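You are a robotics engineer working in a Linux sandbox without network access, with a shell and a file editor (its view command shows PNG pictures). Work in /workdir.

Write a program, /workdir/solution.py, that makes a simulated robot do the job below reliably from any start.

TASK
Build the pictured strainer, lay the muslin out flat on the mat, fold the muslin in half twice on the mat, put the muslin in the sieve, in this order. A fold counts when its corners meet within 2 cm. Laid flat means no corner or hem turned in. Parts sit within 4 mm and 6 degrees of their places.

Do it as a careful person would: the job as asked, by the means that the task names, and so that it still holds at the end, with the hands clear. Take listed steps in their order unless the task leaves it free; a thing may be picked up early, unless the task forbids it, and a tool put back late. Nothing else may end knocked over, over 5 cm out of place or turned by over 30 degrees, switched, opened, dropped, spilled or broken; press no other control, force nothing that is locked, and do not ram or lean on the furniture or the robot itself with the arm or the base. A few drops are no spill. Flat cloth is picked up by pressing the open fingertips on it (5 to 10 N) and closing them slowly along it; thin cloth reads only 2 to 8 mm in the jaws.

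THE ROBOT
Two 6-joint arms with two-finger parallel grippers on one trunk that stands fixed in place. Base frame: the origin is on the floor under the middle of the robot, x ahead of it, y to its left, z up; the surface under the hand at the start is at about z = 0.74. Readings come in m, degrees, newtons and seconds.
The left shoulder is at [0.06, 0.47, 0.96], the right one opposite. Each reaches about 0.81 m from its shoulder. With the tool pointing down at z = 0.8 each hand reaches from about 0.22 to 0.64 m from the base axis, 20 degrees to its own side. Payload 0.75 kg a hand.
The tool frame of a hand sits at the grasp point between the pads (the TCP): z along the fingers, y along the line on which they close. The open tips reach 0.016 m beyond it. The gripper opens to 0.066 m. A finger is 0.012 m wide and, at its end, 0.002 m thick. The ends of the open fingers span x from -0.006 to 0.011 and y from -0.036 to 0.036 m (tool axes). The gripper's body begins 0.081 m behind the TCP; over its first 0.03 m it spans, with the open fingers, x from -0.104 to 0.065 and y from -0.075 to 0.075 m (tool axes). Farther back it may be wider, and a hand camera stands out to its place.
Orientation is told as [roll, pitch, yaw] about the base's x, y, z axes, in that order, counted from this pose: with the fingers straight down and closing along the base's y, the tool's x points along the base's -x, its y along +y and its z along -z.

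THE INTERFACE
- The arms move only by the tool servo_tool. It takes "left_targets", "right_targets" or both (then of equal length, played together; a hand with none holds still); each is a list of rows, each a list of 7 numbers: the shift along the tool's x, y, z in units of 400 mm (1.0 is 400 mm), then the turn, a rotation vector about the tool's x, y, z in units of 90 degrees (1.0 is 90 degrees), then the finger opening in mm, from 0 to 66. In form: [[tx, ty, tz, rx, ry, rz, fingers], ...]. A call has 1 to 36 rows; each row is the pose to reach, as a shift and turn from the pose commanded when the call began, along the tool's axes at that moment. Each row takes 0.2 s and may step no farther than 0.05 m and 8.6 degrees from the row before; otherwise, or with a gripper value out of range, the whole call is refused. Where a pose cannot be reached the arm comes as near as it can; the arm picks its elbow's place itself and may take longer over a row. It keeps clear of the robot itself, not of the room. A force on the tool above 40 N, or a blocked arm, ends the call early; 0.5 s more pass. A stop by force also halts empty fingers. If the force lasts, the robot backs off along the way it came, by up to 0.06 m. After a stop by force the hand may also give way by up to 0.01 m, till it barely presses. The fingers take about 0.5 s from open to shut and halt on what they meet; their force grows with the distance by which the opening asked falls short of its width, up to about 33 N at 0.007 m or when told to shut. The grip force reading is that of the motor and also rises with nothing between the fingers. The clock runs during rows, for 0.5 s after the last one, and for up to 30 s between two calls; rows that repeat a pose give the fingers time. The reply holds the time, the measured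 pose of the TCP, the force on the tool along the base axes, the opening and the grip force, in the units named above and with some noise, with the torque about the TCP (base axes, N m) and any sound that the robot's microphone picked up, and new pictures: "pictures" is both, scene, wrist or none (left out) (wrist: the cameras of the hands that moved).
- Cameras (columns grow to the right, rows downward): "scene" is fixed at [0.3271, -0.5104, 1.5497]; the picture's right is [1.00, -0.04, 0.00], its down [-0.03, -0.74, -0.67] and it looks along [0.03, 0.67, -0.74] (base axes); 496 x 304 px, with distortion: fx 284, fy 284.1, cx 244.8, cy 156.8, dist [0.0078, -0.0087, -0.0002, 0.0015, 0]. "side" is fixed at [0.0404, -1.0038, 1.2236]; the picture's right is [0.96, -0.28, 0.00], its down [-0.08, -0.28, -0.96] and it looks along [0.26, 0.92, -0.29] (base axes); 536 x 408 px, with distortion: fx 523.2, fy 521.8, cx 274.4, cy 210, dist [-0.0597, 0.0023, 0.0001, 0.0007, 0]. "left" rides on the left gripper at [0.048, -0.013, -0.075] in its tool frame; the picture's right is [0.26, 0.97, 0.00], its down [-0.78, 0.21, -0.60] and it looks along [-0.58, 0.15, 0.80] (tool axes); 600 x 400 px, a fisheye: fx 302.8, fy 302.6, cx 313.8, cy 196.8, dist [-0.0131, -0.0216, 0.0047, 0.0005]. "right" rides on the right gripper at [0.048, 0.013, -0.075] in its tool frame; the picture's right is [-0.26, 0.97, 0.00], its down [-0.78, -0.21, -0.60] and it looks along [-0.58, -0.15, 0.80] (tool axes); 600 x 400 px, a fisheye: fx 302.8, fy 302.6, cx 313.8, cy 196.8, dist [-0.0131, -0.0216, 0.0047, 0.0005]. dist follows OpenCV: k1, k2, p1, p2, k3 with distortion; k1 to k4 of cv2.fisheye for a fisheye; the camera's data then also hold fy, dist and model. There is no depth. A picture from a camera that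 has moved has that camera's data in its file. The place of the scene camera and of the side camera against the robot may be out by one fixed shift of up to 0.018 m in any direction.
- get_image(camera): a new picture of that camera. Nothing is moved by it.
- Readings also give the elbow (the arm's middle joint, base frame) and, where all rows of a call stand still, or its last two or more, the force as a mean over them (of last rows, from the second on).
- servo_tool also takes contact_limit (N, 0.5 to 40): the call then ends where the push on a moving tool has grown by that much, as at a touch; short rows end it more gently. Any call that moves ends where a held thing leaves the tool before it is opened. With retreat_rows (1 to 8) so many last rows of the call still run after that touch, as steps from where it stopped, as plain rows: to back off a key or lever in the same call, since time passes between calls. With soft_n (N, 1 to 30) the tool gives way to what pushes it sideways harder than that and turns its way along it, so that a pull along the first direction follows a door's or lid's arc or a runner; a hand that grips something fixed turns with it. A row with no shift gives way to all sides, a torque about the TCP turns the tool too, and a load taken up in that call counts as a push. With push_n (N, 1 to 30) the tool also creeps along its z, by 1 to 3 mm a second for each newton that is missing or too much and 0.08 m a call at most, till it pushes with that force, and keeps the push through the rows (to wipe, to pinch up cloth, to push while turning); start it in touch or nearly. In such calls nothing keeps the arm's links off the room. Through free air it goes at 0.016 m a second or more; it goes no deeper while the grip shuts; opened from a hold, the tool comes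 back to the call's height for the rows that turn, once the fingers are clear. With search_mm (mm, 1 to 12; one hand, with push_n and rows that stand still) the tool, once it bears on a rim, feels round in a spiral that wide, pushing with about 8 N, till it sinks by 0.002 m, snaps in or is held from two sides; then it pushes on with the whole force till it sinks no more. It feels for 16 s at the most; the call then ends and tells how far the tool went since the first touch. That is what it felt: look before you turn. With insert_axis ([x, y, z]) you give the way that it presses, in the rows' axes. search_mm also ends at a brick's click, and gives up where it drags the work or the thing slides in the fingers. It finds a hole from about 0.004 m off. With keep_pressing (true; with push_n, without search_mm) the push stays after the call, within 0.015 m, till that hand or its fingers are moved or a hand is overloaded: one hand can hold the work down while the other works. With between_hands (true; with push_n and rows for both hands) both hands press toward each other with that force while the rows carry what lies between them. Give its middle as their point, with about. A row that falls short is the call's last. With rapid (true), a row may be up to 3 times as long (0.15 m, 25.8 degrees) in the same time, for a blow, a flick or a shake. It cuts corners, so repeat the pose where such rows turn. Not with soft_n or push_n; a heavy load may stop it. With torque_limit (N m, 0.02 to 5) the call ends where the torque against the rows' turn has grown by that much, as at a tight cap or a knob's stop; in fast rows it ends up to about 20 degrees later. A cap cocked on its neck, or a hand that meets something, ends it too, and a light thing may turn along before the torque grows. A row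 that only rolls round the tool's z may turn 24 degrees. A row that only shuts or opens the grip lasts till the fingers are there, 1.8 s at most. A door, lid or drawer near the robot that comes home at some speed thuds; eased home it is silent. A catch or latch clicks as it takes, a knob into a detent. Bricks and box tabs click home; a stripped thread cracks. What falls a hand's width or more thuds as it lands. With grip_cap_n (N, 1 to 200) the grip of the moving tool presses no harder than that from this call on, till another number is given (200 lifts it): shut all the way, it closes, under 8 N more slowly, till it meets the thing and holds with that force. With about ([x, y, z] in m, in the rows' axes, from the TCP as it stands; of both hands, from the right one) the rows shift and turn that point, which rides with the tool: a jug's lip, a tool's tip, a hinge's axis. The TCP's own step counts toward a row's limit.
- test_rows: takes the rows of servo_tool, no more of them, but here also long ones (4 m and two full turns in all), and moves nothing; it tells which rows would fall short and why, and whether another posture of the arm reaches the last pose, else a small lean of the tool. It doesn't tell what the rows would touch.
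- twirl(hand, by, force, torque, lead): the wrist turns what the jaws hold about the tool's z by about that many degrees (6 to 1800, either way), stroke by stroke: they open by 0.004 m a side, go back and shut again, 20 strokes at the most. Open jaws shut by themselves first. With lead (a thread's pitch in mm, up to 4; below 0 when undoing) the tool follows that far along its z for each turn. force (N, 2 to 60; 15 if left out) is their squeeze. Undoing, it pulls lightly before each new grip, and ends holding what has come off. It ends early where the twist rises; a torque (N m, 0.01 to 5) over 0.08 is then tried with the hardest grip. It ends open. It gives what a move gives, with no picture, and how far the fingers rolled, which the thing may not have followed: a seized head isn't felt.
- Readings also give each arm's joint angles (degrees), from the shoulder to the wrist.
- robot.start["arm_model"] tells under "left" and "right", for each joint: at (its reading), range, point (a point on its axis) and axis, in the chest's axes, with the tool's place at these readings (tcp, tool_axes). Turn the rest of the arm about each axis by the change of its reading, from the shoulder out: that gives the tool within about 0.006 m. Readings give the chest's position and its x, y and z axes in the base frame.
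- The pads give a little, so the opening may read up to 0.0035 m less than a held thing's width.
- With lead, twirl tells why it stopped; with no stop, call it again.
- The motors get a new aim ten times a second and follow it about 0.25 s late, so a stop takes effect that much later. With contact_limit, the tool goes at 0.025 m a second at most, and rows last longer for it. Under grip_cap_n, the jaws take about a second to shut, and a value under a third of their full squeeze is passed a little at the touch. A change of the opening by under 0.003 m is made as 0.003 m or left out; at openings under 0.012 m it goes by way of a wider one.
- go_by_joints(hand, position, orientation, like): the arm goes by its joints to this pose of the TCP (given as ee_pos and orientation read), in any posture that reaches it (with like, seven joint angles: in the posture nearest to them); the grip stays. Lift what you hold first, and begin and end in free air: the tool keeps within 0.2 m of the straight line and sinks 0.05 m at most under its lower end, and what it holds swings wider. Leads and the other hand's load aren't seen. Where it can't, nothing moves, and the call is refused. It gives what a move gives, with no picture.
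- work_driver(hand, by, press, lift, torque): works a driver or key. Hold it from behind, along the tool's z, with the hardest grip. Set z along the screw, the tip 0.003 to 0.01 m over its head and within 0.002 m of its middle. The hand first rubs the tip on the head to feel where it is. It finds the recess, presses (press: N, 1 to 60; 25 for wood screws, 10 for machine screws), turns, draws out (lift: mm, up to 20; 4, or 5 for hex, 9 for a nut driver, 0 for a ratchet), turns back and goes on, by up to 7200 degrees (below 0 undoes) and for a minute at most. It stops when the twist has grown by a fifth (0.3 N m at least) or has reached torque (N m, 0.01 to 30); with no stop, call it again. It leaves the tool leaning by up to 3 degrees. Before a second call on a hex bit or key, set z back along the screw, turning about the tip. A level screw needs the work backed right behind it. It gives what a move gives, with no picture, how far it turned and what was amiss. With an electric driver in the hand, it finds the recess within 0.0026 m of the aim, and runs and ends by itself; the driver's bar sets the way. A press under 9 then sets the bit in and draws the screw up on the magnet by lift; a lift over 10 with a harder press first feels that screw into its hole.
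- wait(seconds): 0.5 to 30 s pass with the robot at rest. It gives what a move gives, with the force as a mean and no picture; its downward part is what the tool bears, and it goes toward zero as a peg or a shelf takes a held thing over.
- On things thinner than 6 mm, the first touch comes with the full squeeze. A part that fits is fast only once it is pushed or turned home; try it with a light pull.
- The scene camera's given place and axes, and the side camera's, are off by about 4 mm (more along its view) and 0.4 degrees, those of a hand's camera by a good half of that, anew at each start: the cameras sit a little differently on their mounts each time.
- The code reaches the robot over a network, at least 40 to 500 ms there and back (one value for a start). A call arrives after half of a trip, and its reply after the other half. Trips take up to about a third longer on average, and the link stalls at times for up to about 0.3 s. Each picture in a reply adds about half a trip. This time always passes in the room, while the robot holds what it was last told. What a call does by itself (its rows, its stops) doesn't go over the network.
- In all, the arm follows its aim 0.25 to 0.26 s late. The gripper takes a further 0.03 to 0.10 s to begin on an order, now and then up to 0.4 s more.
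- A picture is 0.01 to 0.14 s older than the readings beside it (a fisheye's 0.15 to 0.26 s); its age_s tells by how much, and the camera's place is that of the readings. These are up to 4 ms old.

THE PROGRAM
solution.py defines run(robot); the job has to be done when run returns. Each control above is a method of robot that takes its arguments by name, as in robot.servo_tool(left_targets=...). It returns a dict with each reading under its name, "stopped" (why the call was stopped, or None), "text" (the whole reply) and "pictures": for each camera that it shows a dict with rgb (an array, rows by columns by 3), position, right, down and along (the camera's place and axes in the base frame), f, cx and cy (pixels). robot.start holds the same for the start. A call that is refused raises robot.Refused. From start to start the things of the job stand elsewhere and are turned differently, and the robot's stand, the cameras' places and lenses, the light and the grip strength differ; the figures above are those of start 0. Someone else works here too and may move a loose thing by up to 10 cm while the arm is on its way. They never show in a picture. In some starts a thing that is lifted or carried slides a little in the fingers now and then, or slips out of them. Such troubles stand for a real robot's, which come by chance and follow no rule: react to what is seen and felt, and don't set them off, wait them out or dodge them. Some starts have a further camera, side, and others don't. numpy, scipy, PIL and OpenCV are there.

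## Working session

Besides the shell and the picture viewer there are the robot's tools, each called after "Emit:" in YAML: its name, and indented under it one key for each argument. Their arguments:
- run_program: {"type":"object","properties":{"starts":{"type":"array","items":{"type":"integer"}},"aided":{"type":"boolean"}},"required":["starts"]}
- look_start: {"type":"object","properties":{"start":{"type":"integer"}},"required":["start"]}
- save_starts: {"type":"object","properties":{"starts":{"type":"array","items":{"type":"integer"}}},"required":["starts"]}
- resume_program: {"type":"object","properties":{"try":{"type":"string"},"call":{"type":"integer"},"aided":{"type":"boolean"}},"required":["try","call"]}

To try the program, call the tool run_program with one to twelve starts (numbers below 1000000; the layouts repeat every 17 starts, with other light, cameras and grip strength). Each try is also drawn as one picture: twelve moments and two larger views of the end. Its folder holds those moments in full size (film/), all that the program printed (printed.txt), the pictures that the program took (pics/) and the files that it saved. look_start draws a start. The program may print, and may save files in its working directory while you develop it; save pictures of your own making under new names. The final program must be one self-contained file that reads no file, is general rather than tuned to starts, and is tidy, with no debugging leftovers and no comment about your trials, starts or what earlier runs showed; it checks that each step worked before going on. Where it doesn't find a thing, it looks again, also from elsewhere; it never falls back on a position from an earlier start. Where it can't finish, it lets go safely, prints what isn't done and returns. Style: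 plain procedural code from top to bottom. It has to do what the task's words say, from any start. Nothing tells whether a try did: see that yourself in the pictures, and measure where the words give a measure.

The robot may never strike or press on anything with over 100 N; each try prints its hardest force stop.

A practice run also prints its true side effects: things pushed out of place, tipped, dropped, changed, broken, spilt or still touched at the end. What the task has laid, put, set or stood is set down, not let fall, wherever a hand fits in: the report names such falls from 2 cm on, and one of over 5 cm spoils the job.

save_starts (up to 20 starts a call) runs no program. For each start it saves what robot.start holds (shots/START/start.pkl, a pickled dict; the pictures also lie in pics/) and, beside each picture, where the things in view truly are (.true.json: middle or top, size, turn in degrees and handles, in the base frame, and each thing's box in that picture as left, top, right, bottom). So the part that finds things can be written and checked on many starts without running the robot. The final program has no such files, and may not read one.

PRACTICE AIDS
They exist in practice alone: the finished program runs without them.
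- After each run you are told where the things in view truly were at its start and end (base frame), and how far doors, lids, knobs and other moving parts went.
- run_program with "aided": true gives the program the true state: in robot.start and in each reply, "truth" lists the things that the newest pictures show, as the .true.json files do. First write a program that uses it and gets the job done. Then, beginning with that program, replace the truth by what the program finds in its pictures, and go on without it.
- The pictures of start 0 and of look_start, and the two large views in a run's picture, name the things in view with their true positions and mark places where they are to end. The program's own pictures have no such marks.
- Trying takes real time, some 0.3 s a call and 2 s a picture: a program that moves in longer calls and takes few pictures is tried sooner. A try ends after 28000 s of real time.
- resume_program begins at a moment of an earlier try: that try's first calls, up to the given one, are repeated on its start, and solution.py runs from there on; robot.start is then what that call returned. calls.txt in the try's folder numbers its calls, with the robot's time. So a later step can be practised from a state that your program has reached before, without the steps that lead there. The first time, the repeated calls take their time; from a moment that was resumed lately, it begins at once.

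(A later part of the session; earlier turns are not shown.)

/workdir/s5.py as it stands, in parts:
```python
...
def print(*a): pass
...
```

```bash
cd /workdir; grep -v "observe" runs/027_start0/log.txt | cut -c1-190 | head -62; echo; for k in 1 2 3 4 5 6 7 8 9; do echo "== $k"; grep "locate\|surveyed in" runs/027_start$k/log.txt | head -16 | sed 's/base \[0\.[^]]*\] [-0-9.]*$//' | grep -v "true mat\|true base" | cut -c1-150; done | head -150
```

```text
[ 10  42.0] locate dish 8 246 [ 0.5884  0.5387  0.7724 -0.    ]
[ 10  42.0] locate can 14 118 [0.5035 0.566  0.8003 0.    ]
[ 10  42.0] locate post 1 5 155 [ 0.5113  0.6815  0.8598 -0.    ]
[ 10  42.0] locate post 2 5 138 [ 0.5146  0.6354  0.8601 -0.    ]
[ 10  42.0] locate post 3 5 113 [ 0.5724  0.6838  0.8599 -0.    ]
[ 10  42.0] locate post 4 4 85 [ 0.5742  0.6412  0.86   -0.    ]
[ 10  42.0]   true mat surveyed in base [340.3  70.1 -14. ] yaw 0.262 tilt 0 believed [343.   64.9 -15.1] tilt 0.0 base [0.333, 0.348, 0.748] -89.0
[ 10  42.0]   true base surveyed in base [ 0.  0. -8.] yaw 0.0 tilt 0 believed [ 0.  0. -8.] tilt 0.0 base [0.333, 0.348, 0.748] -89.0
[ 10  42.0]   true dish surveyed in base [-190.5  261.4    4. ] yaw 0.07 tilt 0 believed [-187.4  263.4    4.2] tilt 0.0 base [0.333, 0.348, 0.748] -89.0
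[ 10  42.0]   true can surveyed in base [-219.9  176.9   18. ] yaw 0.07 tilt 0 believed [-217.3  178.9   18.1] tilt 0.0 base [0.333, 0.348, 0.748] -89.0
[ 10  42.0]   true hopper surveyed in base [-314.     4.5   28. ] yaw 0.0 tilt 0 believed [-313.1    7.6   29.8] tilt 0.0 base [0.333, 0.348, 0.748] -89.0
[ 10  42.0]   true sieve surveyed in base [-16.3 211.3   1. ] yaw -0.14 tilt 0 believed [-13.6 211.3   1.1] tilt 0.0 base [0.333, 0.348, 0.748] -89.0
[ 10  42.0]   true post 1 surveyed in base [-335.8  184.9   54. ] yaw 0.07 tilt 0 believed [-334.   188.    53.6] tilt 0.0 base [0.333, 0.348, 0.748] -89.0
[ 10  42.0]   true post 2 surveyed in base [-290.8  188.1   54. ] yaw 0.07 tilt 0 believed [-288.9  190.4   53.9] tilt 0.0 base [0.333, 0.348, 0.748] -89.0
[ 10  42.0]   true post 3 surveyed in base [-339.8  244.    54. ] yaw 0.07 tilt 0 believed [-337.6  248.3   53.7] tilt 0.0 base [0.333, 0.348, 0.748] -89.0
[ 10  42.0]   true post 4 surveyed in base [-294.7  247.2   54. ] yaw 0.07 tilt 0 believed [-293.   250.3   53.9] tilt 0.0 base [0.333, 0.348, 0.748] -89.0
[ 12  78.0] down ('left', np.float64(0.5), np.float64(-0.1))
[ 13  79.7] down ('left', np.float64(2.1), np.float64(-1.0))
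[ 14  80.8] touch left 2.5487 1.4369
[ 15  82.8] checkpoint surveyed
[ 15  82.8] checkpoint dish
[ 15  82.8] PART dish -91.0 [  0.  -0. -30.] [-0.017  -0.0335  0.002 ]
[ 19  93.2] at grasp [-0.5551  0.235   0.1968] [ 1.9 -0.3 -0.8]
[ 20  94.5] gripped 0.0013 32.6
[ 22 101.2]   true dish over in base [-3.1 -3.9 72. ] yaw 0.192 tilt 1 believed [-0.4 -0.4 71.2] tilt 0.2 base [0.333, 0.348, 0.748] -89.0
[ 22 101.2] in hand dish 38 0.83 [ 0.      0.      0.     -0.0873  0.      0.    ] [ 3.6 -0.3 -0.1 -1.6  0.9 -2.3] 0.0013
[ 22 101.2]   true dish measured in base [-3.1 -3.9 72. ] yaw 0.192 tilt 1 believed [-3.  -4.5 72.6] tilt 2.0 base [0.333, 0.348, 0.748] -89.0
[ 23 103.9] in hand dish 40 0.87 [0.     0.     0.     0.0873 0.     0.    ] [-0.1 -0.2 -1.7  1.1 -0.7 -0.2] 0.0013
[ 23 103.9]   true dish near in base [-2. -1. 21.] yaw 0.157 tilt 0 believed [-0.9 -1.8 22.3] tilt 1.3 base [0.333, 0.348, 0.748] -89.0
[ 24 106.0] at entry [ 0.152  -0.0065 -0.0461] [ 0.5  0.3 -1.1]
[ 25 108.2] lowered 2 [-0.0266 -0.2538  0.9189] [-0.5  0.5 -1.5]
[ 26 110.1] lowered -3 [ 1.2528 -0.6833 -3.0879] [ 1.4 -0.5 -0.5]
[ 29 114.0] off seat dish [-0.7321 -1.3882 -5.7481] -90.7709
[ 29 114.0]   true dish set in base [0. 2. 0.] yaw 0.175 tilt 0 believed [0.7 1.4 0.3] tilt 0.0 base [0.333, 0.348, 0.748] -89.0
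[ 29 114.0] PART dish -91.0 [ 0. -0. -0.] [0.002  0.0375 0.002 ]
[ 31 120.2] at grasp [ 1.1591  0.1744 -0.3188] [ 0.6 -0.2  0.2]
[ 32 121.5] gripped 0.0008 33.2
[ 34 125.8]   true dish over in base [-2.  2. 30.] yaw 0.227 tilt 1 believed [ 0.8  0.1 30. ] tilt 0.0 base [0.334, 0.348, 0.748] -89.0
[ 34 125.8] in hand dish 38 0.76 [ 0.      0.      0.012   0.     -0.2269  0.    ] [-1.7  1.1  4.1  3.1  0.2 -1.1] 0.0008
[ 34 125.8]   true dish measured in base [-2.  2. 30.] yaw 0.227 tilt 1 believed [ 0.   2.6 28.2] tilt 3.1 base [0.334, 0.348, 0.748] -89.0
[ 35 128.2] in hand dish 36 0.72 [ 0.      0.      0.012   0.     -0.2269  0.    ] [ 0.3  0.1 -1.5 -1.1 -0.5 -0.2] 0.0008
[ 35 128.2]   true dish near in base [-1.  1. 21.] yaw 0.209 tilt 2 believed [ 0.5  1.8 20.2] tilt 1.1 base [0.334, 0.348, 0.748] -89.0
[ 36 130.8] at entry [-0.0255 -0.4545 -0.2821] [ 0.1  0.  -0.4]
[ 37 132.9] lowered 2 [-0.3662 -1.0058  1.4744] [ 0.9  0.2 -0.2]
[ 38 134.9] lowered -3 [-0.4694 -0.1218 -2.0075] [-0.7 -0.3 -0.6]
[ 41 138.6] off seat dish [ 0.9682  1.4296 -5.5802] -90.7406
[ 41 138.6]   true dish set in base [-2. -2.  0.] yaw 0.227 tilt 0 believed [-1.  -1.4  0.4] tilt 0.0 base [0.334, 0.348, 0.748] -89.0
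[ 41 138.6] PART dish -91.0 [  0.  -0. -30.] [-0.017  -0.0335  0.002 ]
[ 43 144.5] at grasp [-0.6988  0.5775 -0.559 ] [-1.6  0.8 -0.4]
[ 44 145.8] gripped 0.0006 33.8
[ 46 150.1]   true dish over in base [-3.  -1.9 29. ] yaw 0.244 tilt 0 believed [-1.7 -0.6 30.1] tilt 0.2 base [0.334, 0.348, 0.748] -89.0
[ 46 150.1] in hand dish 36 0.86 [0. 0. 0. 0. 0. 0.] [ 0.7 -0.4 -1.   0.8  0.1 -0.5] 0.0006
[ 46 150.1]   true dish measured in base [-3.  -1.9 29. ] yaw 0.244 tilt 0 believed [-1.4 -2.2 30.6] tilt 0.8 base [0.334, 0.348, 0.748] -89.0
[ 47 152.0] in hand dish 33 0.79 [ 0.      0.      0.012   0.     -0.2269  0.    ] [ 0.  -0.5 -1.5  1.   0.1 -0.1] 0.0006
[ 47 152.0]   true dish near in base [-2.  0. 20.] yaw 0.244 tilt 1 believed [ 0.2 -0.4 22.5] tilt 1.0 base [0.334, 0.348, 0.748] -89.0
[ 49 156.3] at entry [-0.3574 -0.2788  0.109 ] [ 0.3 -0.6 -0.5]
[ 50 158.6] lowered 2 [-0.7022  0.5548  1.3905] [-2.2  0.7 -0.5]
[ 51 160.5] lowered -3 [ 0.6189 -0.4135 -3.209 ] [0.  0.8 2.5]
[ 54 164.2] off seat dish [ 0.9114 -1.6352 -5.3971] -90.6857
[ 54 164.2]   true dish set in base [-2.  1.  0.] yaw 0.244 tilt 0 believed [-0.9  1.6  0.6] tilt 0.0 base [0.334, 0.348, 0.748] -89.0
[ 54 164.2] PART dish -91.0 [  0.  -0. -30.] [0.0205 0.0315 0.002 ]
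[ 56 169.5] at grasp [ 0.8831 -0.5347  0.6787] [-0.6 -0.7 -0.5]

== 1
[ 10  41.6] locate dish 8 358 [0.5884 0.5492 0.7723 0.    ]
[ 10  41.6] locate can 14 218 [0.5069 0.5858 0.8002 0.    ]
[ 10  41.6] locate post 1 5 183 [ 0.5248  0.6545  0.8602 -0.    ]
[ 10  41.6] locate post 2 5 123 [0.5848 0.6533 0.8603 0.    ]
[ 10  41.6] locate post 3 5 108 [0.5864 0.6973 0.8604 0.    ]
[ 10  41.6] locate post 4 4 94 [ 0.5268  0.6984  0.8602 -0.    ]
[ 10  41.6]   true dish surveyed in base [-181.9  254.9    4. ] yaw -0.07 tilt 0 believed [-184.2  255.5    4.3] tilt 0.0 
[ 10  41.6]   true can surveyed in base [-223.1  175.9   18. ] yaw -0.07 tilt 0 believed [-225.2  175.9   18.3] tilt 0.0 
[ 10  41.6]   true hopper surveyed in base [-307.7   13.1   28. ] yaw 0.035 tilt 0 believed [-309.1   11.8   29.3] tilt 0.0 
[ 10  41.6]   true sieve surveyed in base [ 10.1 231.8   1. ] yaw -0.175 tilt 0 believed [  8.6 231.7   1.2] tilt 0.0 
[ 10  41.6]   true post 1 surveyed in base [-292.1  197.6   54. ] yaw -0.07 tilt 0 believed [-294.1  196.8   54.3] tilt 0.0 
[ 10  41.6]   true post 2 surveyed in base [-287.9  257.4   54. ] yaw -0.07 tilt 0 believed [-289.8  256.8   54.5] tilt 0.0 
[ 10  41.6]   true post 3 surveyed in base [-332.8  260.8   54. ] yaw -0.07 tilt 0 believed [-334.6  260.2   54.5] tilt 0.0 
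[ 10  41.6]   true post 4 surveyed in base [-336.9  200.9   54. ] yaw -0.07 tilt 0 believed [-339.2  200.3   54.3] tilt 0.0 
== 2
[ 10  42.0] locate dish 9 357 [ 0.5934  0.5425  0.772  -0.    ]
[ 10  42.0] locate can 14 209 [ 0.509   0.571   0.7999 -0.    ]
[ 10  42.0] locate post 1 5 213 [ 0.5202  0.6426  0.86   -0.    ]
[ 10  42.0] locate post 2 5 179 [0.5777 0.6911 0.8599 0.    ]
[ 10  42.0] locate post 3 5 173 [ 0.5179  0.6861  0.8599 -0.    ]
[ 10  42.0] locate post 4 4 95 [0.5804 0.6451 0.8604 0.    ]
[ 10  42.0]   true dish surveyed in base [-161.4  290.     4. ] yaw 0.14 tilt 0 believed [-161.8  290.7    4.1] tilt 0.0 
[ 10  42.0]   true can surveyed in base [-184.9  203.6   18. ] yaw 0.14 tilt 0 believed [-185.2  204.5   18. ] tilt 0.0 
[ 10  42.0]   true hopper surveyed in base [-294.9   28.6   28. ] yaw 0.0 tilt 0 believed [-296.    29.6   30. ] tilt 0.0 
[ 10  42.0]   true sieve surveyed in base [ 15.6 238.1   1. ] yaw -0.087 tilt 0 believed [ 15.1 238.8   1. ] tilt 0.0 
[ 10  42.0]   true post 1 surveyed in base [-256.3  209.9   54. ] yaw 0.14 tilt 0 believed [-257.3  210.9   54.1] tilt 0.0 
[ 10  42.0]   true post 2 surveyed in base [-309.2  263.2   54. ] yaw 0.14 tilt 0 believed [-310.3  264.6   54. ] tilt 0.0 
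[ 10  42.0]   true post 3 surveyed in base [-301.1  203.5   54. ] yaw 0.14 tilt 0 believed [-302.1  204.8   54. ] tilt 0.0 
[ 10  42.0]   true post 4 surveyed in base [-264.5  269.5   54. ] yaw 0.14 tilt 0 believed [-265.3  270.3   54.5] tilt 0.0 
== 3
[ 10  40.9] locate dish 7 334 [0.5704 0.5495 0.7723 0.    ]
[ 10  40.9] locate can 14 73 [0.4878 0.5843 0.8002 0.    ]
[ 10  40.9] locate post 1 5 207 [ 0.5034  0.6534  0.8599 -0.    ]
[ 10  40.9] locate post 2 5 164 [ 0.5636  0.6527  0.8602 -0.    ]
[ 10  40.9] locate post 3 5 136 [ 0.5642  0.6966  0.8601 -0.    ]
[ 10  40.9] locate post 4 4 0 [0.   0.   0.86 0.  ]
[ 11  75.9] locate post 4 4 0 [0.   0.   0.86 0.  ]
[ 12  87.0] locate post 4 4 128 [ 0.5041  0.6967  0.8602 -0.    ]
[ 12  87.0]   true dish surveyed in base [-211.4  217.7    4. ] yaw 0.192 tilt 0 believed [-210.6  220.     4.4] tilt 0.0 
[ 12  87.0]   true can surveyed in base [-230.1  130.5   18. ] yaw 0.192 tilt 0 believed [-230.2  132.8   18.3] tilt 0.0 
[ 12  87.0]   true hopper surveyed in base [-312.2  -60.7   28. ] yaw 0.175 tilt 0 believed [-314.   -59.3   29.2] tilt 0.0 
[ 12  87.0]   true sieve surveyed in base [-50.  225.6   1. ] yaw 0.122 tilt 0 believed [-48.3 225.4   1.7] tilt 0.0 
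[ 12  87.0]   true post 1 surveyed in base [-301.9  132.8   54. ] yaw 0.192 tilt 0 believed [-302.2  135.2   54. ] tilt 0.0 
[ 12  87.0]   true post 2 surveyed in base [-313.3  191.7   54. ] yaw 0.192 tilt 0 believed [-313.2  194.    54.3] tilt 0.0 
[ 12  87.0]   true post 3 surveyed in base [-357.5  183.1   54. ] yaw 0.192 tilt 0 believed [-357.5  186.1   54.2] tilt 0.0 
== 4
[ 10  39.8] locate dish 9 351 [ 0.5748  0.55    0.7718 -0.    ]
[ 10  39.8] locate can 14 234 [ 0.4929  0.5856  0.8001 -0.    ]
[ 10  39.8] locate post 1 5 185 [ 0.5104  0.6547  0.8601 -0.    ]
[ 10  39.8] locate post 2 5 139 [0.5712 0.699  0.8602 0.    ]
[ 10  39.8] locate post 3 5 102 [ 0.5112  0.7     0.86   -0.    ]
[ 10  39.8] locate post 4 4 0 [0.   0.   0.86 0.  ]
[ 11  74.4] locate post 4 4 138 [0.5702 0.6538 0.8603 0.    ]
[ 11  74.4]   true dish surveyed in base [-179.3  273.2    4. ] yaw -0.017 tilt 0 believed [-179.1  273.4    3.9] tilt 0.0 
[ 11  74.4]   true can surveyed in base [-215.7  191.8   18. ] yaw -0.017 tilt 0 believed [-215.7  191.7   18.1] tilt 0.0 
[ 11  74.4]   true hopper surveyed in base [-318.3   40.6   28. ] yaw -0.052 tilt 0 believed [-318.8   40.9   30.1] tilt 0.0 
[ 11  74.4]   true sieve surveyed in base [  3.9 226.    1. ] yaw 0.07 tilt 0 believed [  4.2 226.8   0.9] tilt 0.0 
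[ 11  74.4]   true post 1 surveyed in base [-285.4  209.    54. ] yaw -0.017 tilt 0 believed [-285.8  209.3   54.2] tilt 0.0 
[ 11  74.4]   true post 2 surveyed in base [-329.3  269.8   54. ] yaw -0.017 tilt 0 believed [-329.9  270.3   54.3] tilt 0.0 
[ 11  74.4]   true post 3 surveyed in base [-330.4  209.8   54. ] yaw -0.017 tilt 0 believed [-331.3  210.3   54. ] tilt 0.0 
[ 11  74.4]   true post 4 surveyed in base [-284.3  269.    54. ] yaw -0.017 tilt 0 believed [-284.6  269.2   54.4] tilt 0.0 
== 5
[ 10  43.3] locate dish 9 279 [0.5921 0.5324 0.7723 0.    ]
[ 10  43.3] locate can 14 87 [0.5125 0.5753 0.8001 0.    ]
[ 10  43.3] locate post 1 5 159 [ 0.5354  0.6416  0.8599 -0.    ]
[ 10  43.3] locate post 2 5 117 [ 0.5405  0.6855  0.86   -0.    ]
[ 10  43.3] locate post 3 5 77 [0.601  0.6791 0.8602 0.    ]
[ 10  43.3] locate post 4 4 65 [ 0.5957  0.6366  0.8598 -0.    ]
[ 10  43.3]   true dish surveyed in base [-152.6  254.7    4. ] yaw -0.087 tilt 0 believed [-154.4  256.3    4.3] tilt 0.0 
[ 10  43.3]   true can surveyed in base [-195.   175.4   18. ] yaw -0.087 tilt 0 believed [-196.8  176.7   18.1] tilt 0.0 
[ 10  43.3]   true hopper surveyed in base [-270.3  -13.3   28. ] yaw -0.017 tilt 0 believed [-272.4  -12.7   29.8] tilt 0.0 
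[ 10  43.3]   true sieve surveyed in base [ 25.5 199.6   1. ] yaw 0.035 tilt 0 believed [ 23.7 201.1   1. ] tilt 0.0 
[ 10  43.3]   true post 1 surveyed in base [-263.6  197.6   54. ] yaw -0.087 tilt 0 believed [-265.4  198.7   53.9] tilt 0.0 
[ 10  43.3]   true post 2 surveyed in base [-308.5  201.4   54. ] yaw -0.087 tilt 0 believed [-310.8  202.8   54.1] tilt 0.0 
[ 10  43.3]   true post 3 surveyed in base [-302.5  261.3   54. ] yaw -0.087 tilt 0 believed [-305.9  263.    54.2] tilt 0.0 
[ 10  43.3]   true post 4 surveyed in base [-257.5  257.5   54. ] yaw -0.087 tilt 0 believed [-260.9  259.1   53.8] tilt 0.0 
== 6
[ 10  43.0] locate dish 8 345 [ 0.5812  0.5612  0.7716 -0.    ]
[ 10  43.0] locate can 14 153 [ 0.5013  0.6005  0.8    -0.    ]
[ 10  43.0] locate post 1 5 230 [ 0.5221  0.6684  0.8598 -0.    ]
[ 10  43.0] locate post 2 5 130 [ 0.5848  0.709   0.8601 -0.    ]
[ 10  43.0] locate post 3 5 98 [0.5255 0.7117 0.8602 0.    ]
[ 10  43.0] locate post 4 4 0 [0.   0.   0.86 0.  ]
[ 11  78.5] locate post 4 4 0 [0.   0.   0.86 0.  ]
[ 12  89.8] locate post 4 4 159 [ 0.5822  0.6635  0.8598 -0.    ]
[ 12  89.8]   true dish surveyed in base [-198.7  247.2    4. ] yaw -0.035 tilt 0 believed [-200.3  247.3    3.7] tilt 0.0 
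[ 12  89.8]   true can surveyed in base [-238.   166.8   18. ] yaw -0.035 tilt 0 believed [-238.4  166.6   18.1] tilt 0.0 
[ 12  89.8]   true hopper surveyed in base [-281.5    8.2   28. ] yaw 0.035 tilt 0 believed [-281.9    7.8   28.7] tilt 0.0 
[ 12  89.8]   true sieve surveyed in base [-16.6 216.6   1. ] yaw 0.297 tilt 0 believed [-18.1 216.3   1.4] tilt 0.0 
[ 12  89.8]   true post 1 surveyed in base [-306.7  185.4   54. ] yaw -0.035 tilt 0 believed [-308.1  185.6   54. ] tilt 0.0 
[ 12  89.8]   true post 2 surveyed in base [-348.9  248.    54. ] yaw -0.035 tilt 0 believed [-350.5  247.2   54.2] tilt 0.0 
[ 12  89.8]   true post 3 surveyed in base [-351.8  187.8   54. ] yaw -0.035 tilt 0 believed [-352.9  187.3   54.3] tilt 0.0 
== 7
[ 10  41.7] locate dish 10 310 [ 0.5688  0.5466  0.7717 -0.    ]
[ 10  41.7] locate can 14 90 [ 0.4867  0.5812  0.7999 -0.    ]
[ 10  41.7] locate post 1 5 243 [ 0.5032  0.6502  0.8598 -0.    ]
[ 10  41.7] locate post 2 5 146 [ 0.5644  0.6936  0.8599 -0.    ]
[ 10  41.7] locate post 3 4 138 [ 0.504   0.6943  0.8599 -0.    ]
[ 10  41.7] locate post 4 3 134 [ 0.5641  0.6475  0.8601 -0.    ]
[ 10  41.7]   true dish surveyed in base [-166.6  261.     4. ] yaw 0.07 tilt 0 believed [-162.4  264.2    3.8] tilt 0.0 
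[ 10  41.7]   true can surveyed in base [-195.8  176.8   18. ] yaw 0.07 tilt 0 believed [-193.6  179.9   18. ] tilt 0.0 
[ 10  41.7]   true hopper surveyed in base [-294.6  -16.6   28. ] yaw 0.14 tilt 0 believed [-295.   -12.4   30. ] tilt 0.0 
[ 10  41.7]   true sieve surveyed in base [ 13.3 211.4   1. ] yaw -0.035 tilt 0 believed [ 15.4 211.1   1.2] tilt 0.0 
[ 10  41.7]   true post 1 surveyed in base [-266.8  187.8   54. ] yaw 0.07 tilt 0 believed [-264.5  192.4   53.9] tilt 0.0 
[ 10  41.7]   true post 2 surveyed in base [-315.8  244.6   54. ] yaw 0.07 tilt 0 believed [-312.8  250.3   54. ] tilt 0.0 
[ 10  41.7]   true post 3 surveyed in base [-311.6  184.7   54. ] yaw 0.07 tilt 0 believed [-310.   189.9   53.9] tilt 0.0 
[ 10  41.7]   true post 4 surveyed in base [-270.9  247.7   54. ] yaw 0.07 tilt 0 believed [-267.6  252.5   54.2] tilt 0.0 
== 8
[ 10  43.3] locate dish 8 205 [0.5983 0.5683 0.7719 0.    ]
[ 10  43.3] locate can 14 0 [0.  0.  0.8 0. ]
[ 10  43.3] locate post 1 5 215 [ 0.523   0.6659  0.8595 -0.    ]
[ 10  43.3] locate post 2 5 168 [ 0.5197  0.7095  0.8597 -0.    ]
[ 10  43.3] locate post 3 5 151 [ 0.5799  0.7139  0.8598 -0.    ]
[ 10  43.3] locate post 4 4 131 [ 0.5838  0.668   0.8601 -0.    ]
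[ 11  78.6] locate can 16 81 [0.5137 0.5927 0.7999 0.    ]
[ 11  78.6]   true dish surveyed in base [-207.6  255.7    4. ] yaw 0.244 tilt 0 believed [-208.5  256.1    4.2] tilt 0.0 
[ 11  78.6]   true can surveyed in base [-221.9  167.3   18. ] yaw 0.244 tilt 0 believed [-224.7  167.6   18. ] tilt 0.0 
[ 11  78.6]   true hopper surveyed in base [-284.6  -38.    28. ] yaw 0.052 tilt 0 believed [-285.5  -38.2   29.7] tilt 0.0 
[ 11  78.6]   true sieve surveyed in base [ -9.9 235.3   1. ] yaw -0.087 tilt 0 believed [-11.4 235.6   1. ] tilt 0.0 
[ 11  78.6]   true post 1 surveyed in base [-293.8  167.1   54. ] yaw 0.244 tilt 0 believed [-295.8  167.3   53.6] tilt 0.0 
[ 11  78.6]   true post 2 surveyed in base [-337.6  156.1   54. ] yaw 0.244 tilt 0 believed [-339.8  156.8   53.8] tilt 0.0 
[ 11  78.6]   true post 3 surveyed in base [-351.9  214.6   54. ] yaw 0.244 tilt 0 believed [-353.8  215.2   53.9] tilt 0.0 
[ 11  78.6]   true post 4 surveyed in base [-308.1  225.6   54. ] yaw 0.244 tilt 0 believed [-309.8  225.6   54.2] tilt 0.0 
== 9
[ 10  40.9] locate dish 9 357 [ 0.5794  0.5462  0.7716 -0.    ]
[ 10  40.9] locate can 14 217 [ 0.4965  0.58    0.7996 -0.    ]
[ 10  40.9] locate post 1 5 167 [ 0.5123  0.6479  0.86   -0.    ]
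[ 10  40.9] locate post 2 5 138 [ 0.5721  0.649   0.8602 -0.    ]
[ 10  40.9] locate post 3 4 105 [ 0.572   0.6935  0.8601 -0.    ]
[ 10  40.9] locate post 4 3 94 [0.5119 0.6937 0.8598 0.    ]
[ 10  40.9]   true dish surveyed in base [-179.2  237.9    4. ] yaw 0.035 tilt 0 believed [-180.9  238.7    3.5] tilt 0.0 
[ 10  40.9]   true can surveyed in base [-211.7  154.3   18. ] yaw 0.035 tilt 0 believed [-213.5  155.3   17.6] tilt 0.0 
[ 10  40.9]   true hopper surveyed in base [-273.8  -14.8   28. ] yaw 0.209 tilt 0 believed [-275.6  -14.3   29.3] tilt 0.0 
[ 10  40.9]   true sieve surveyed in base [ 16.4 206.3   1. ] yaw -0.035 tilt 0 believed [ 14.9 206.3   0.7] tilt 0.0 
[ 10  40.9]   true post 1 surveyed in base [-282.   168.1   54. ] yaw 0.035 tilt 0 believed [-284.1  168.9   53.9] tilt 0.0 
[ 10  40.9]   true post 2 surveyed in base [-284.   228.1   54. ] yaw 0.035 tilt 0 believed [-286.1  229.    54.1] tilt 0.0 
[ 10  40.9]   true post 3 surveyed in base [-329.   227.3   54. ] yaw 0.035 tilt 0 believed [-331.2  227.6   54. ] tilt 0.0 
[ 10  40.9]   true post 4 surveyed in base [-327.   167.3   54. ] yaw 0.035 tilt 0 believed [-329.7  167.7   53.7] tilt 0.0 
```

```bash
cd /workdir && cat > a1.py <<'EOF'
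import sys,glob,re
run=sys.argv[1];pat=sys.argv[2];n=int(sys.argv[3]) if len(sys.argv)>3 else 999
for d in sorted(glob.glob(f'runs/{run}_start*'),key=lambda d:int(d.split('start')[1])):
    k=0
    for l in open(d+'/log.txt'):
        if re.search(pat,l) and k<n:
            k+=1;l=re.sub(r'base \[0\.[^]]*\] [-0-9.]*$','',l.rstrip());l=re.sub(r'np\.float64','',l);print(d.split('start')[1],re.sub(r'\s+',' ',l)[:200])
EOF
python3 a1.py 027 "gripped|in hand|true dish (near|measured|over)|lowered -3" 7; grep -v "true\|locate" runs/027_start3/log.txt | sed -n '/PART/,$p' | cut -c1-150 | head -50
```

```text
0 [ 20 94.5] gripped 0.0013 32.6
0 [ 22 101.2] true dish over in base [-3.1 -3.9 72. ] yaw 0.192 tilt 1 believed [-0.4 -0.4 71.2] tilt 0.2 
0 [ 22 101.2] in hand dish 38 0.83 [ 0. 0. 0. -0.0873 0. 0. ] [ 3.6 -0.3 -0.1 -1.6 0.9 -2.3] 0.0013
0 [ 22 101.2] true dish measured in base [-3.1 -3.9 72. ] yaw 0.192 tilt 1 believed [-3. -4.5 72.6] tilt 2.0 
0 [ 23 103.9] in hand dish 40 0.87 [0. 0. 0. 0.0873 0. 0. ] [-0.1 -0.2 -1.7 1.1 -0.7 -0.2] 0.0013
0 [ 23 103.9] true dish near in base [-2. -1. 21.] yaw 0.157 tilt 0 believed [-0.9 -1.8 22.3] tilt 1.3 
0 [ 26 110.1] lowered -3 [ 1.2528 -0.6833 -3.0879] [ 1.4 -0.5 -0.5]
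1 [ 21 95.5] gripped 0.0022 31.5
1 [ 23 102.3] true dish over in base [ 1. -0.1 72. ] yaw -0.07 tilt 0 believed [-0.4 0.1 72.1] tilt 0.4 
1 [ 23 102.3] in hand dish 44 0.96 [0. 0. 0. 0. 0. 0.] [ 0.1 -0.6 -1. 0. 0.1 -0.1] 0.0022
1 [ 23 102.3] true dish measured in base [ 1. -0.1 72. ] yaw -0.07 tilt 0 believed [ 0.6 -0.3 72.9] tilt 0.3 
1 [ 24 104.8] in hand dish 45 0.96 [0. 0. 0. 0. 0. 0.] [ 0.1 -0.2 -0.5 0.3 0. -0.1] 0.0022
1 [ 24 104.8] true dish near in base [ 1. -0.1 20. ] yaw -0.07 tilt 0 believed [ 1.2 -0.7 21.2] tilt 0.3 
1 [ 31 118.2] lowered -3 [ 1.4224 -0.5219 -1.6759] [ 0.1 0. -0.7]
2 [ 20 93.3] gripped 0.0021 23.0
2 [ 22 100.0] true dish over in base [ 2.1 -1.9 72. ] yaw 0.209 tilt 1 believed [ 0.6 0.6 72.1] tilt 0.3 
2 [ 22 100.0] in hand dish 45 0.96 [0. 0. 0. 0. 0. 0.] [ 1.2 -0.6 -0.7 -0.5 0.4 -0.9] 0.0021
2 [ 22 100.0] true dish measured in base [ 2.1 -1.9 72. ] yaw 0.209 tilt 1 believed [ 1.2 -1.5 72.7] tilt 0.4 
2 [ 23 102.4] in hand dish 43 0.93 [0. 0. 0. 0. 0. 0.] [ 0.1 -0.3 -0.7 0.2 0.1 -0.1] 0.002
2 [ 23 102.4] true dish near in base [ 1. 0.1 20. ] yaw 0.192 tilt 1 believed [ 1.7 0.3 21.7] tilt 0.3 
2 [ 28 111.8] lowered -3 [ 0.0095 0.3311 -2.9399] [0.4 0. 0.6]
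3 [ 22 117.3] gripped 0.0022 32.7
3 [ 24 123.6] true dish over in base [-0.4 2. 70. ] yaw 0.279 tilt 1 believed [-0.1 1.6 72.2] tilt 0.2 
3 [ 24 123.6] in hand dish 32 0.62 [ 0. 0. 0.012 0. -0.2269 0. ] [-0.4 1. 1.2 0.1 0.5 -0.2] 0.0022
3 [ 24 123.6] true dish measured in base [-0.4 2. 70. ] yaw 0.279 tilt 1 believed [-0.4 1.5 70.7] tilt 0.4 
3 [ 25 126.5] in hand dish 34 0.65 [ 0. 0. 0.012 0. -0.2269 0. ] [ 0.2 0.4 -2.7 -1.6 0.6 0.2] 0.0022
3 [ 25 126.5] true dish near in base [ 0.4 3.1 21. ] yaw 0.262 tilt 0 believed [-0.7 3. 23.1] tilt 1.6 
3 [ 29 134.5] lowered -3 [ 0.2475 -0.0157 -3.0214] [-0.7 0.6 -2. ]
4 [ 21 103.4] gripped 0.0022 33.2
4 [ 23 109.8] true dish over in base [-1. -2. 72.] yaw 0.035 tilt 0 believed [ 0.7 -0.3 71.4] tilt 0.2 
4 [ 23 109.8] in hand dish 46 0.96 [0. 0. 0. 0. 0. 0.] [ 1.5 0.4 -1.6 0.3 0.6 -0.9] 0.0022
4 [ 23 109.8] true dish measured in base [-1. -2. 72.] yaw 0.035 tilt 0 believed [-0.6 -2.3 72.8] tilt 0.6 
4 [ 24 112.2] in hand dish 47 0.98 [0. 0. 0. 0. 0. 0.] [ 0. -0.1 -0.4 0.2 -0.1 -0.1] 0.0022
4 [ 24 112.2] true dish near in base [ 0. -0. 20.] yaw 0.017 tilt 1 believed [ 0.6 0. 21.4] tilt 0.3 
4 [ 28 119.5] lowered -3 [-0.3983 -0.4258 -3.1603] [-2.1 0.2 -0.5]
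5 [ 21 97.8] gripped 0.0013 33.0
5 [ 23 104.5] true dish over in base [ 2. 2. 71.] yaw -0.209 tilt 1 believed [ 0.3 1.1 72.1] tilt 0.2 
5 [ 23 104.5] in hand dish 33 0.82 [0. 0. 0. 0.0873 0. 0. ] [-2.8 -1.2 -0.8 0.1 -0.9 1.6] 0.0013
5 [ 23 104.5] true dish measured in base [ 2. 2. 71.] yaw -0.209 tilt 1 believed [ 3.1 2.7 72.1] tilt 1.1 
5 [ 24 107.1] in hand dish 35 0.88 [0. 0. 0. 0. 0. 0.] [ 0.2 -0.2 -0.7 0.2 -0. -0.1] 0.0013
5 [ 24 107.1] true dish near in base [-1. 0. 21.] yaw -0.175 tilt 0 believed [-0.2 0.1 22.2] tilt 0.2 
5 [ 27 113.4] lowered -3 [-0.5496 -0.1472 -3.5872] [-0.3 0.5 -0.9]
6 [ 23 123.9] gripped 0.0022 24.0
6 [ 25 131.0] true dish over in base [ 1. 0. 87.] yaw -0.035 tilt 0 believed [ 0.9 0.6 88.2] tilt 0.2 
6 [ 25 131.0] in hand dish 39 0.89 [0. 0. 0. 0. 0. 0.] [ 0.5 0.3 -1.1 0.6 -0.1 -0.3] 0.0022
6 [ 25 131.0] true dish measured in base [ 1. 0. 87.] yaw -0.035 tilt 0 believed [ 1.4 -0. 88.6] tilt 0.8 
6 [ 26 134.0] in hand dish 40 0.91 [0. 0. 0. 0. 0. 0.] [ 0. -0.1 -0.1 0. 0. -0. ] 0.0022
6 [ 26 134.0] true dish near in base [-1. 1. 19.] yaw -0.035 tilt 1 believed [-0.3 -0.5 21. ] tilt 0.1 
6 [ 30 142.5] lowered -3 [ 0.4254 -0.9653 -3.8252] [-0.1 -0.3 -1.2]
7 [ 20 92.8] gripped 0.0023 28.8
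7 [ 22 99.3] true dish over in base [-0.1 1. 71. ] yaw 0.087 tilt 0 believed [ 0. 1.9 71.2] tilt 0.1 
7 [ 22 99.3] in hand dish 41 0.89 [0. 0. 0. 0. 0. 0.] [ 0.8 -0.5 -1.3 -0.1 0.9 -0.6] 0.0023
7 [ 22 99.3] true dish measured in base [-0.1 1. 71. ] yaw 0.087 tilt 0 believed [ 0.1 0.4 72.4] tilt 1.0 
7 [ 23 101.9] in hand dish 34 0.74 [ 0. 0. 0.012 0. -0.2269 0. ] [ 0.1 -0.3 -0.7 0.3 0.2 -0.1] 0.0023
7 [ 23 101.9] true dish near in base [ 0.8 3.1 21. ] yaw 0.07 tilt 1 believed [ 1.5 2.6 21.6] tilt 0.3 
7 [ 27 110.0] lowered -3 [-0.8195 0.1889 -3.3585] [-0.4 -1.1 -1.3]
8 [ 20 106.3] gripped 0.0016 33.2
8 [ 22 113.1] true dish over in base [-0.4 -4.1 71. ] yaw 0.332 tilt 1 believed [-1.5 -0. 71.6] tilt 0.0 
8 [ 22 113.1] in hand dish 40 0.85 [ 0. 0. 0. 0. -0.1047 0. ] [ 3.4 -0.8 -0.9 -0.5 0. -1.7] 0.0016
8 [ 22 113.1] true dish measured in base [-0.4 -4.1 71. ] yaw 0.332 tilt 1 believed [-0.5 -4. 72.6] tilt 0.5 
8 [ 23 115.8] in hand dish 39 0.81 [0. 0. 0. 0. 0. 0.] [ 0.1 -0.3 -0.7 0.5 0.8 -0.1] 0.0016
8 [ 23 115.8] true dish near in base [-1. -0.2 19. ] yaw 0.297 tilt 1 believed [ 0.1 -0.4 21. ] tilt 1.0 
8 [ 29 127.7] lowered -3 [ 0.51 -0.8177 -3.0531] [-0.5 -0.3 0.7]
9 [ 19 89.4] gripped 0.0021 32.8
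9 [ 21 95.7] true dish over in base [ 2. -2. 74.] yaw 0.105 tilt 1 believed [ 2.5 0.6 73.6] tilt 0.3 
9 [ 21 95.7] in hand dish 40 0.85 [0. 0. 0. 0. 0. 0.] [ 1.9 0.3 -1.2 -0.2 0.5 -1.2] 0.0021
9 [ 21 95.7] true dish measured in base [ 2. -2. 74.] yaw 0.105 tilt 1 believed [ 1.7 -2.3 74.8] tilt 0.2 
9 [ 22 98.1] in hand dish 39 0.83 [0. 0. 0. 0. 0. 0.] [ 0.1 -0. -0.2 0.1 -0.2 -0. ] 0.0021
9 [ 22 98.1] true dish near in base [-0. 1. 21.] yaw 0.087 tilt 1 believed [ 1.1 0.7 21.7] tilt 0.3 
9 [ 28 108.8] lowered -3 [-0.8644 0.1264 -3.1238] [ 0.9 -0.3 -0.7]
[ 18 107.9] PART dish -79.0 [  0.  -0. -30.] [0.0205 0.0315 0.002 ]
[ 19 112.2] observe dish left True 41 0.59 0.4 [0.5713 0.5458 0.7723 0.    ]
[ 21 116.0] at grasp [ 0.4132  0.3463 -0.9535] [ 3.9  0.7 -0.4]
[ 22 117.3] gripped 0.0022 32.7
[ 24 123.6] in hand dish 32 0.62 [ 0.      0.      0.012   0.     -0.2269  0.    ] [-0.4  1.   1.2  0.1  0.5 -0.2] 0.0022
[ 24 123.6] observe base left True 61 1.0 2.3 [0.3167 0.3795 0.756  1.3854]
[ 25 126.5] in hand dish 34 0.65 [ 0.      0.      0.012   0.     -0.2269  0.    ] [ 0.2  0.4 -2.7 -1.6  0.6  0.2] 0.0022
[ 25 126.5] observe base left True 50 0.98 0.3 [0.3167 0.3798 0.756  1.3857]
[ 27 130.6] at entry [-0.354   0.1998  0.1465] [ 0.7 -0.2  0. ]
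[ 28 132.7] lowered 2 [0.3187 0.2406 2.5642] [-0.4  0.9 -0.6]
[ 29 134.5] lowered -3 [ 0.2475 -0.0157 -3.0214] [-0.7  0.6 -2. ]
[ 32 138.0] observe base left True 70 1.0 17.9 [0.3185 0.3835 0.756  1.3842]
[ 32 138.0] observe dish left True 49 0.65 2.7 [ 0.3185  0.3818  0.7688 -0.0005]
[ 32 138.0] off seat dish [-0.9719 -0.4841 -5.2828] -79.195
[ 32 138.0] PART dish -79.0 [  0.  -0. -30.] [0.0205 0.0315 0.002 ]
[ 33 140.6] observe dish left True 46 0.65 0.3 [ 0.3186  0.3821  0.7686 -0.0005]
[ 36 146.4] at grasp [ 1.0549 -0.0584  1.2764] [0.9 0.3 0.2]
[ 37 147.6] gripped 0.002 33.1
[ 39 151.8] in hand dish 35 0.67 [ 0.      0.      0.012   0.     -0.2269  0.    ] [-1.2  1.2  0.5 -0.   0.4 -0.6] 0.002
[ 39 151.8] observe base left True 54 1.0 1.2 [0.3187 0.3836 0.7561 1.3824]
[ 40 154.0] in hand dish 34 0.65 [ 0.      0.      0.012   0.     -0.2269  0.    ] [ 0.   0.2 -0.5 -0.3  0.2  0. ] 0.002
[ 40 154.0] observe base left True 52 1.0 0.1 [0.3189 0.3839 0.7561 1.3826]
[ 43 159.6] at entry [ 0.5694 -0.0648 -0.0739] [-0.3 -0.8 -1.2]
[ 44 161.7] lowered 2 [-0.5273 -0.2106  1.4442] [ 0.6 -0.2 -2.2]
[ 45 163.6] lowered -3 [-1.0454 -0.4426 -4.2522] [-0.4 -0.2 -0.9]
[ 48 167.1] observe base left True 69 1.0 0.4 [0.319  0.3842 0.7561 1.3815]
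[ 48 167.1] observe dish left False 45 0.61 -1 [0.3179 0.3835 0.7698 0.0004]
[ 49 169.8] observe base left True 131 0.97 1.2 [0.3188 0.3841 0.756  1.3812]
[ 49 169.8] observe dish left True 74 0.77 0.3 [0.3178 0.3831 0.7683 0.0004]
[ 49 169.8] off seat dish [-1.2667  0.8031 -5.7262] -79.1333
[ 49 169.8] PART dish -79.0 [  0.  -0. -30.] [-0.017  -0.0335  0.002 ]
[ 50 173.3] observe dish left True 42 0.59 0.2 [0.3177 0.3832 0.7685 0.0004]
[ 51 175.7] at grasp [-0.4271  0.3684  1.0154] [-3.7  3.4 12.2]
[ 52 177.0] gripped 0.0011 33.2
[ 54 181.1] in hand dish 38 0.76 [ 0.      0.      0.012   0.     -0.2269  0.    ] [ 2.8 -0.3  0.6 -0.9  0.7 -2.4] 0.0009
[ 54 181.1] observe base left True 67 0.99 1.6 [0.319  0.3847 0.756  1.3808]
[ 55 183.4] in hand dish 32 0.64 [ 0.      0.      0.012   0.     -0.2269  0.    ] [ 0.  -0.1 -1.1  0.6 -0.3 -0.2] 0.0009
[ 55 183.4] observe base left True 59 0.97 0.3 [0.3186 0.3846 0.756  1.3811]
[ 58 189.0] at entry [ 0.1895  0.399  -0.7163] [ 0.4  1.  -1. ]
[ 59 191.1] lowered 2 [ 0.4673 -0.063   2.3535] [ 0.8 -1.1 -0.5]
[ 60 193.0] lowered -3 [ 0.1843  0.2647 -3.6694] [ 0.2 -0.6 -0.3]
[ 63 196.6] observe base left True 87 0.98 1.0 [0.3186 0.3844 0.7561 1.3812]
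[ 63 196.6] observe dish left False 38 0.51 -1 [0.3188 0.3849 0.7704 0.    ]
[ 64 199.4] observe base left True 132 1.0 0.4 [0.3188 0.3845 0.7561 1.3819]
[ 64 199.4] observe dish left True 80 0.83 0.8 [0.3196 0.3855 0.7684 0.    ]
[ 64 199.4] off seat dish [ 1.3283 -0.6683 -5.6207] -79.1446
[ 64 199.4] PART dish -79.0 [  0.  -0. -30.] [0.0205 0.0315 0.002 ]
[ 65 202.8] observe dish left True 40 0.57 0.4 [0.3198 0.3849 0.7684 0.    ]
[ 68 208.5] at grasp [ 0.73   -0.9084  1.2201] [-1.7  2.2  6.3]
[ 69 209.8] gripped 0.0004 32.4
```

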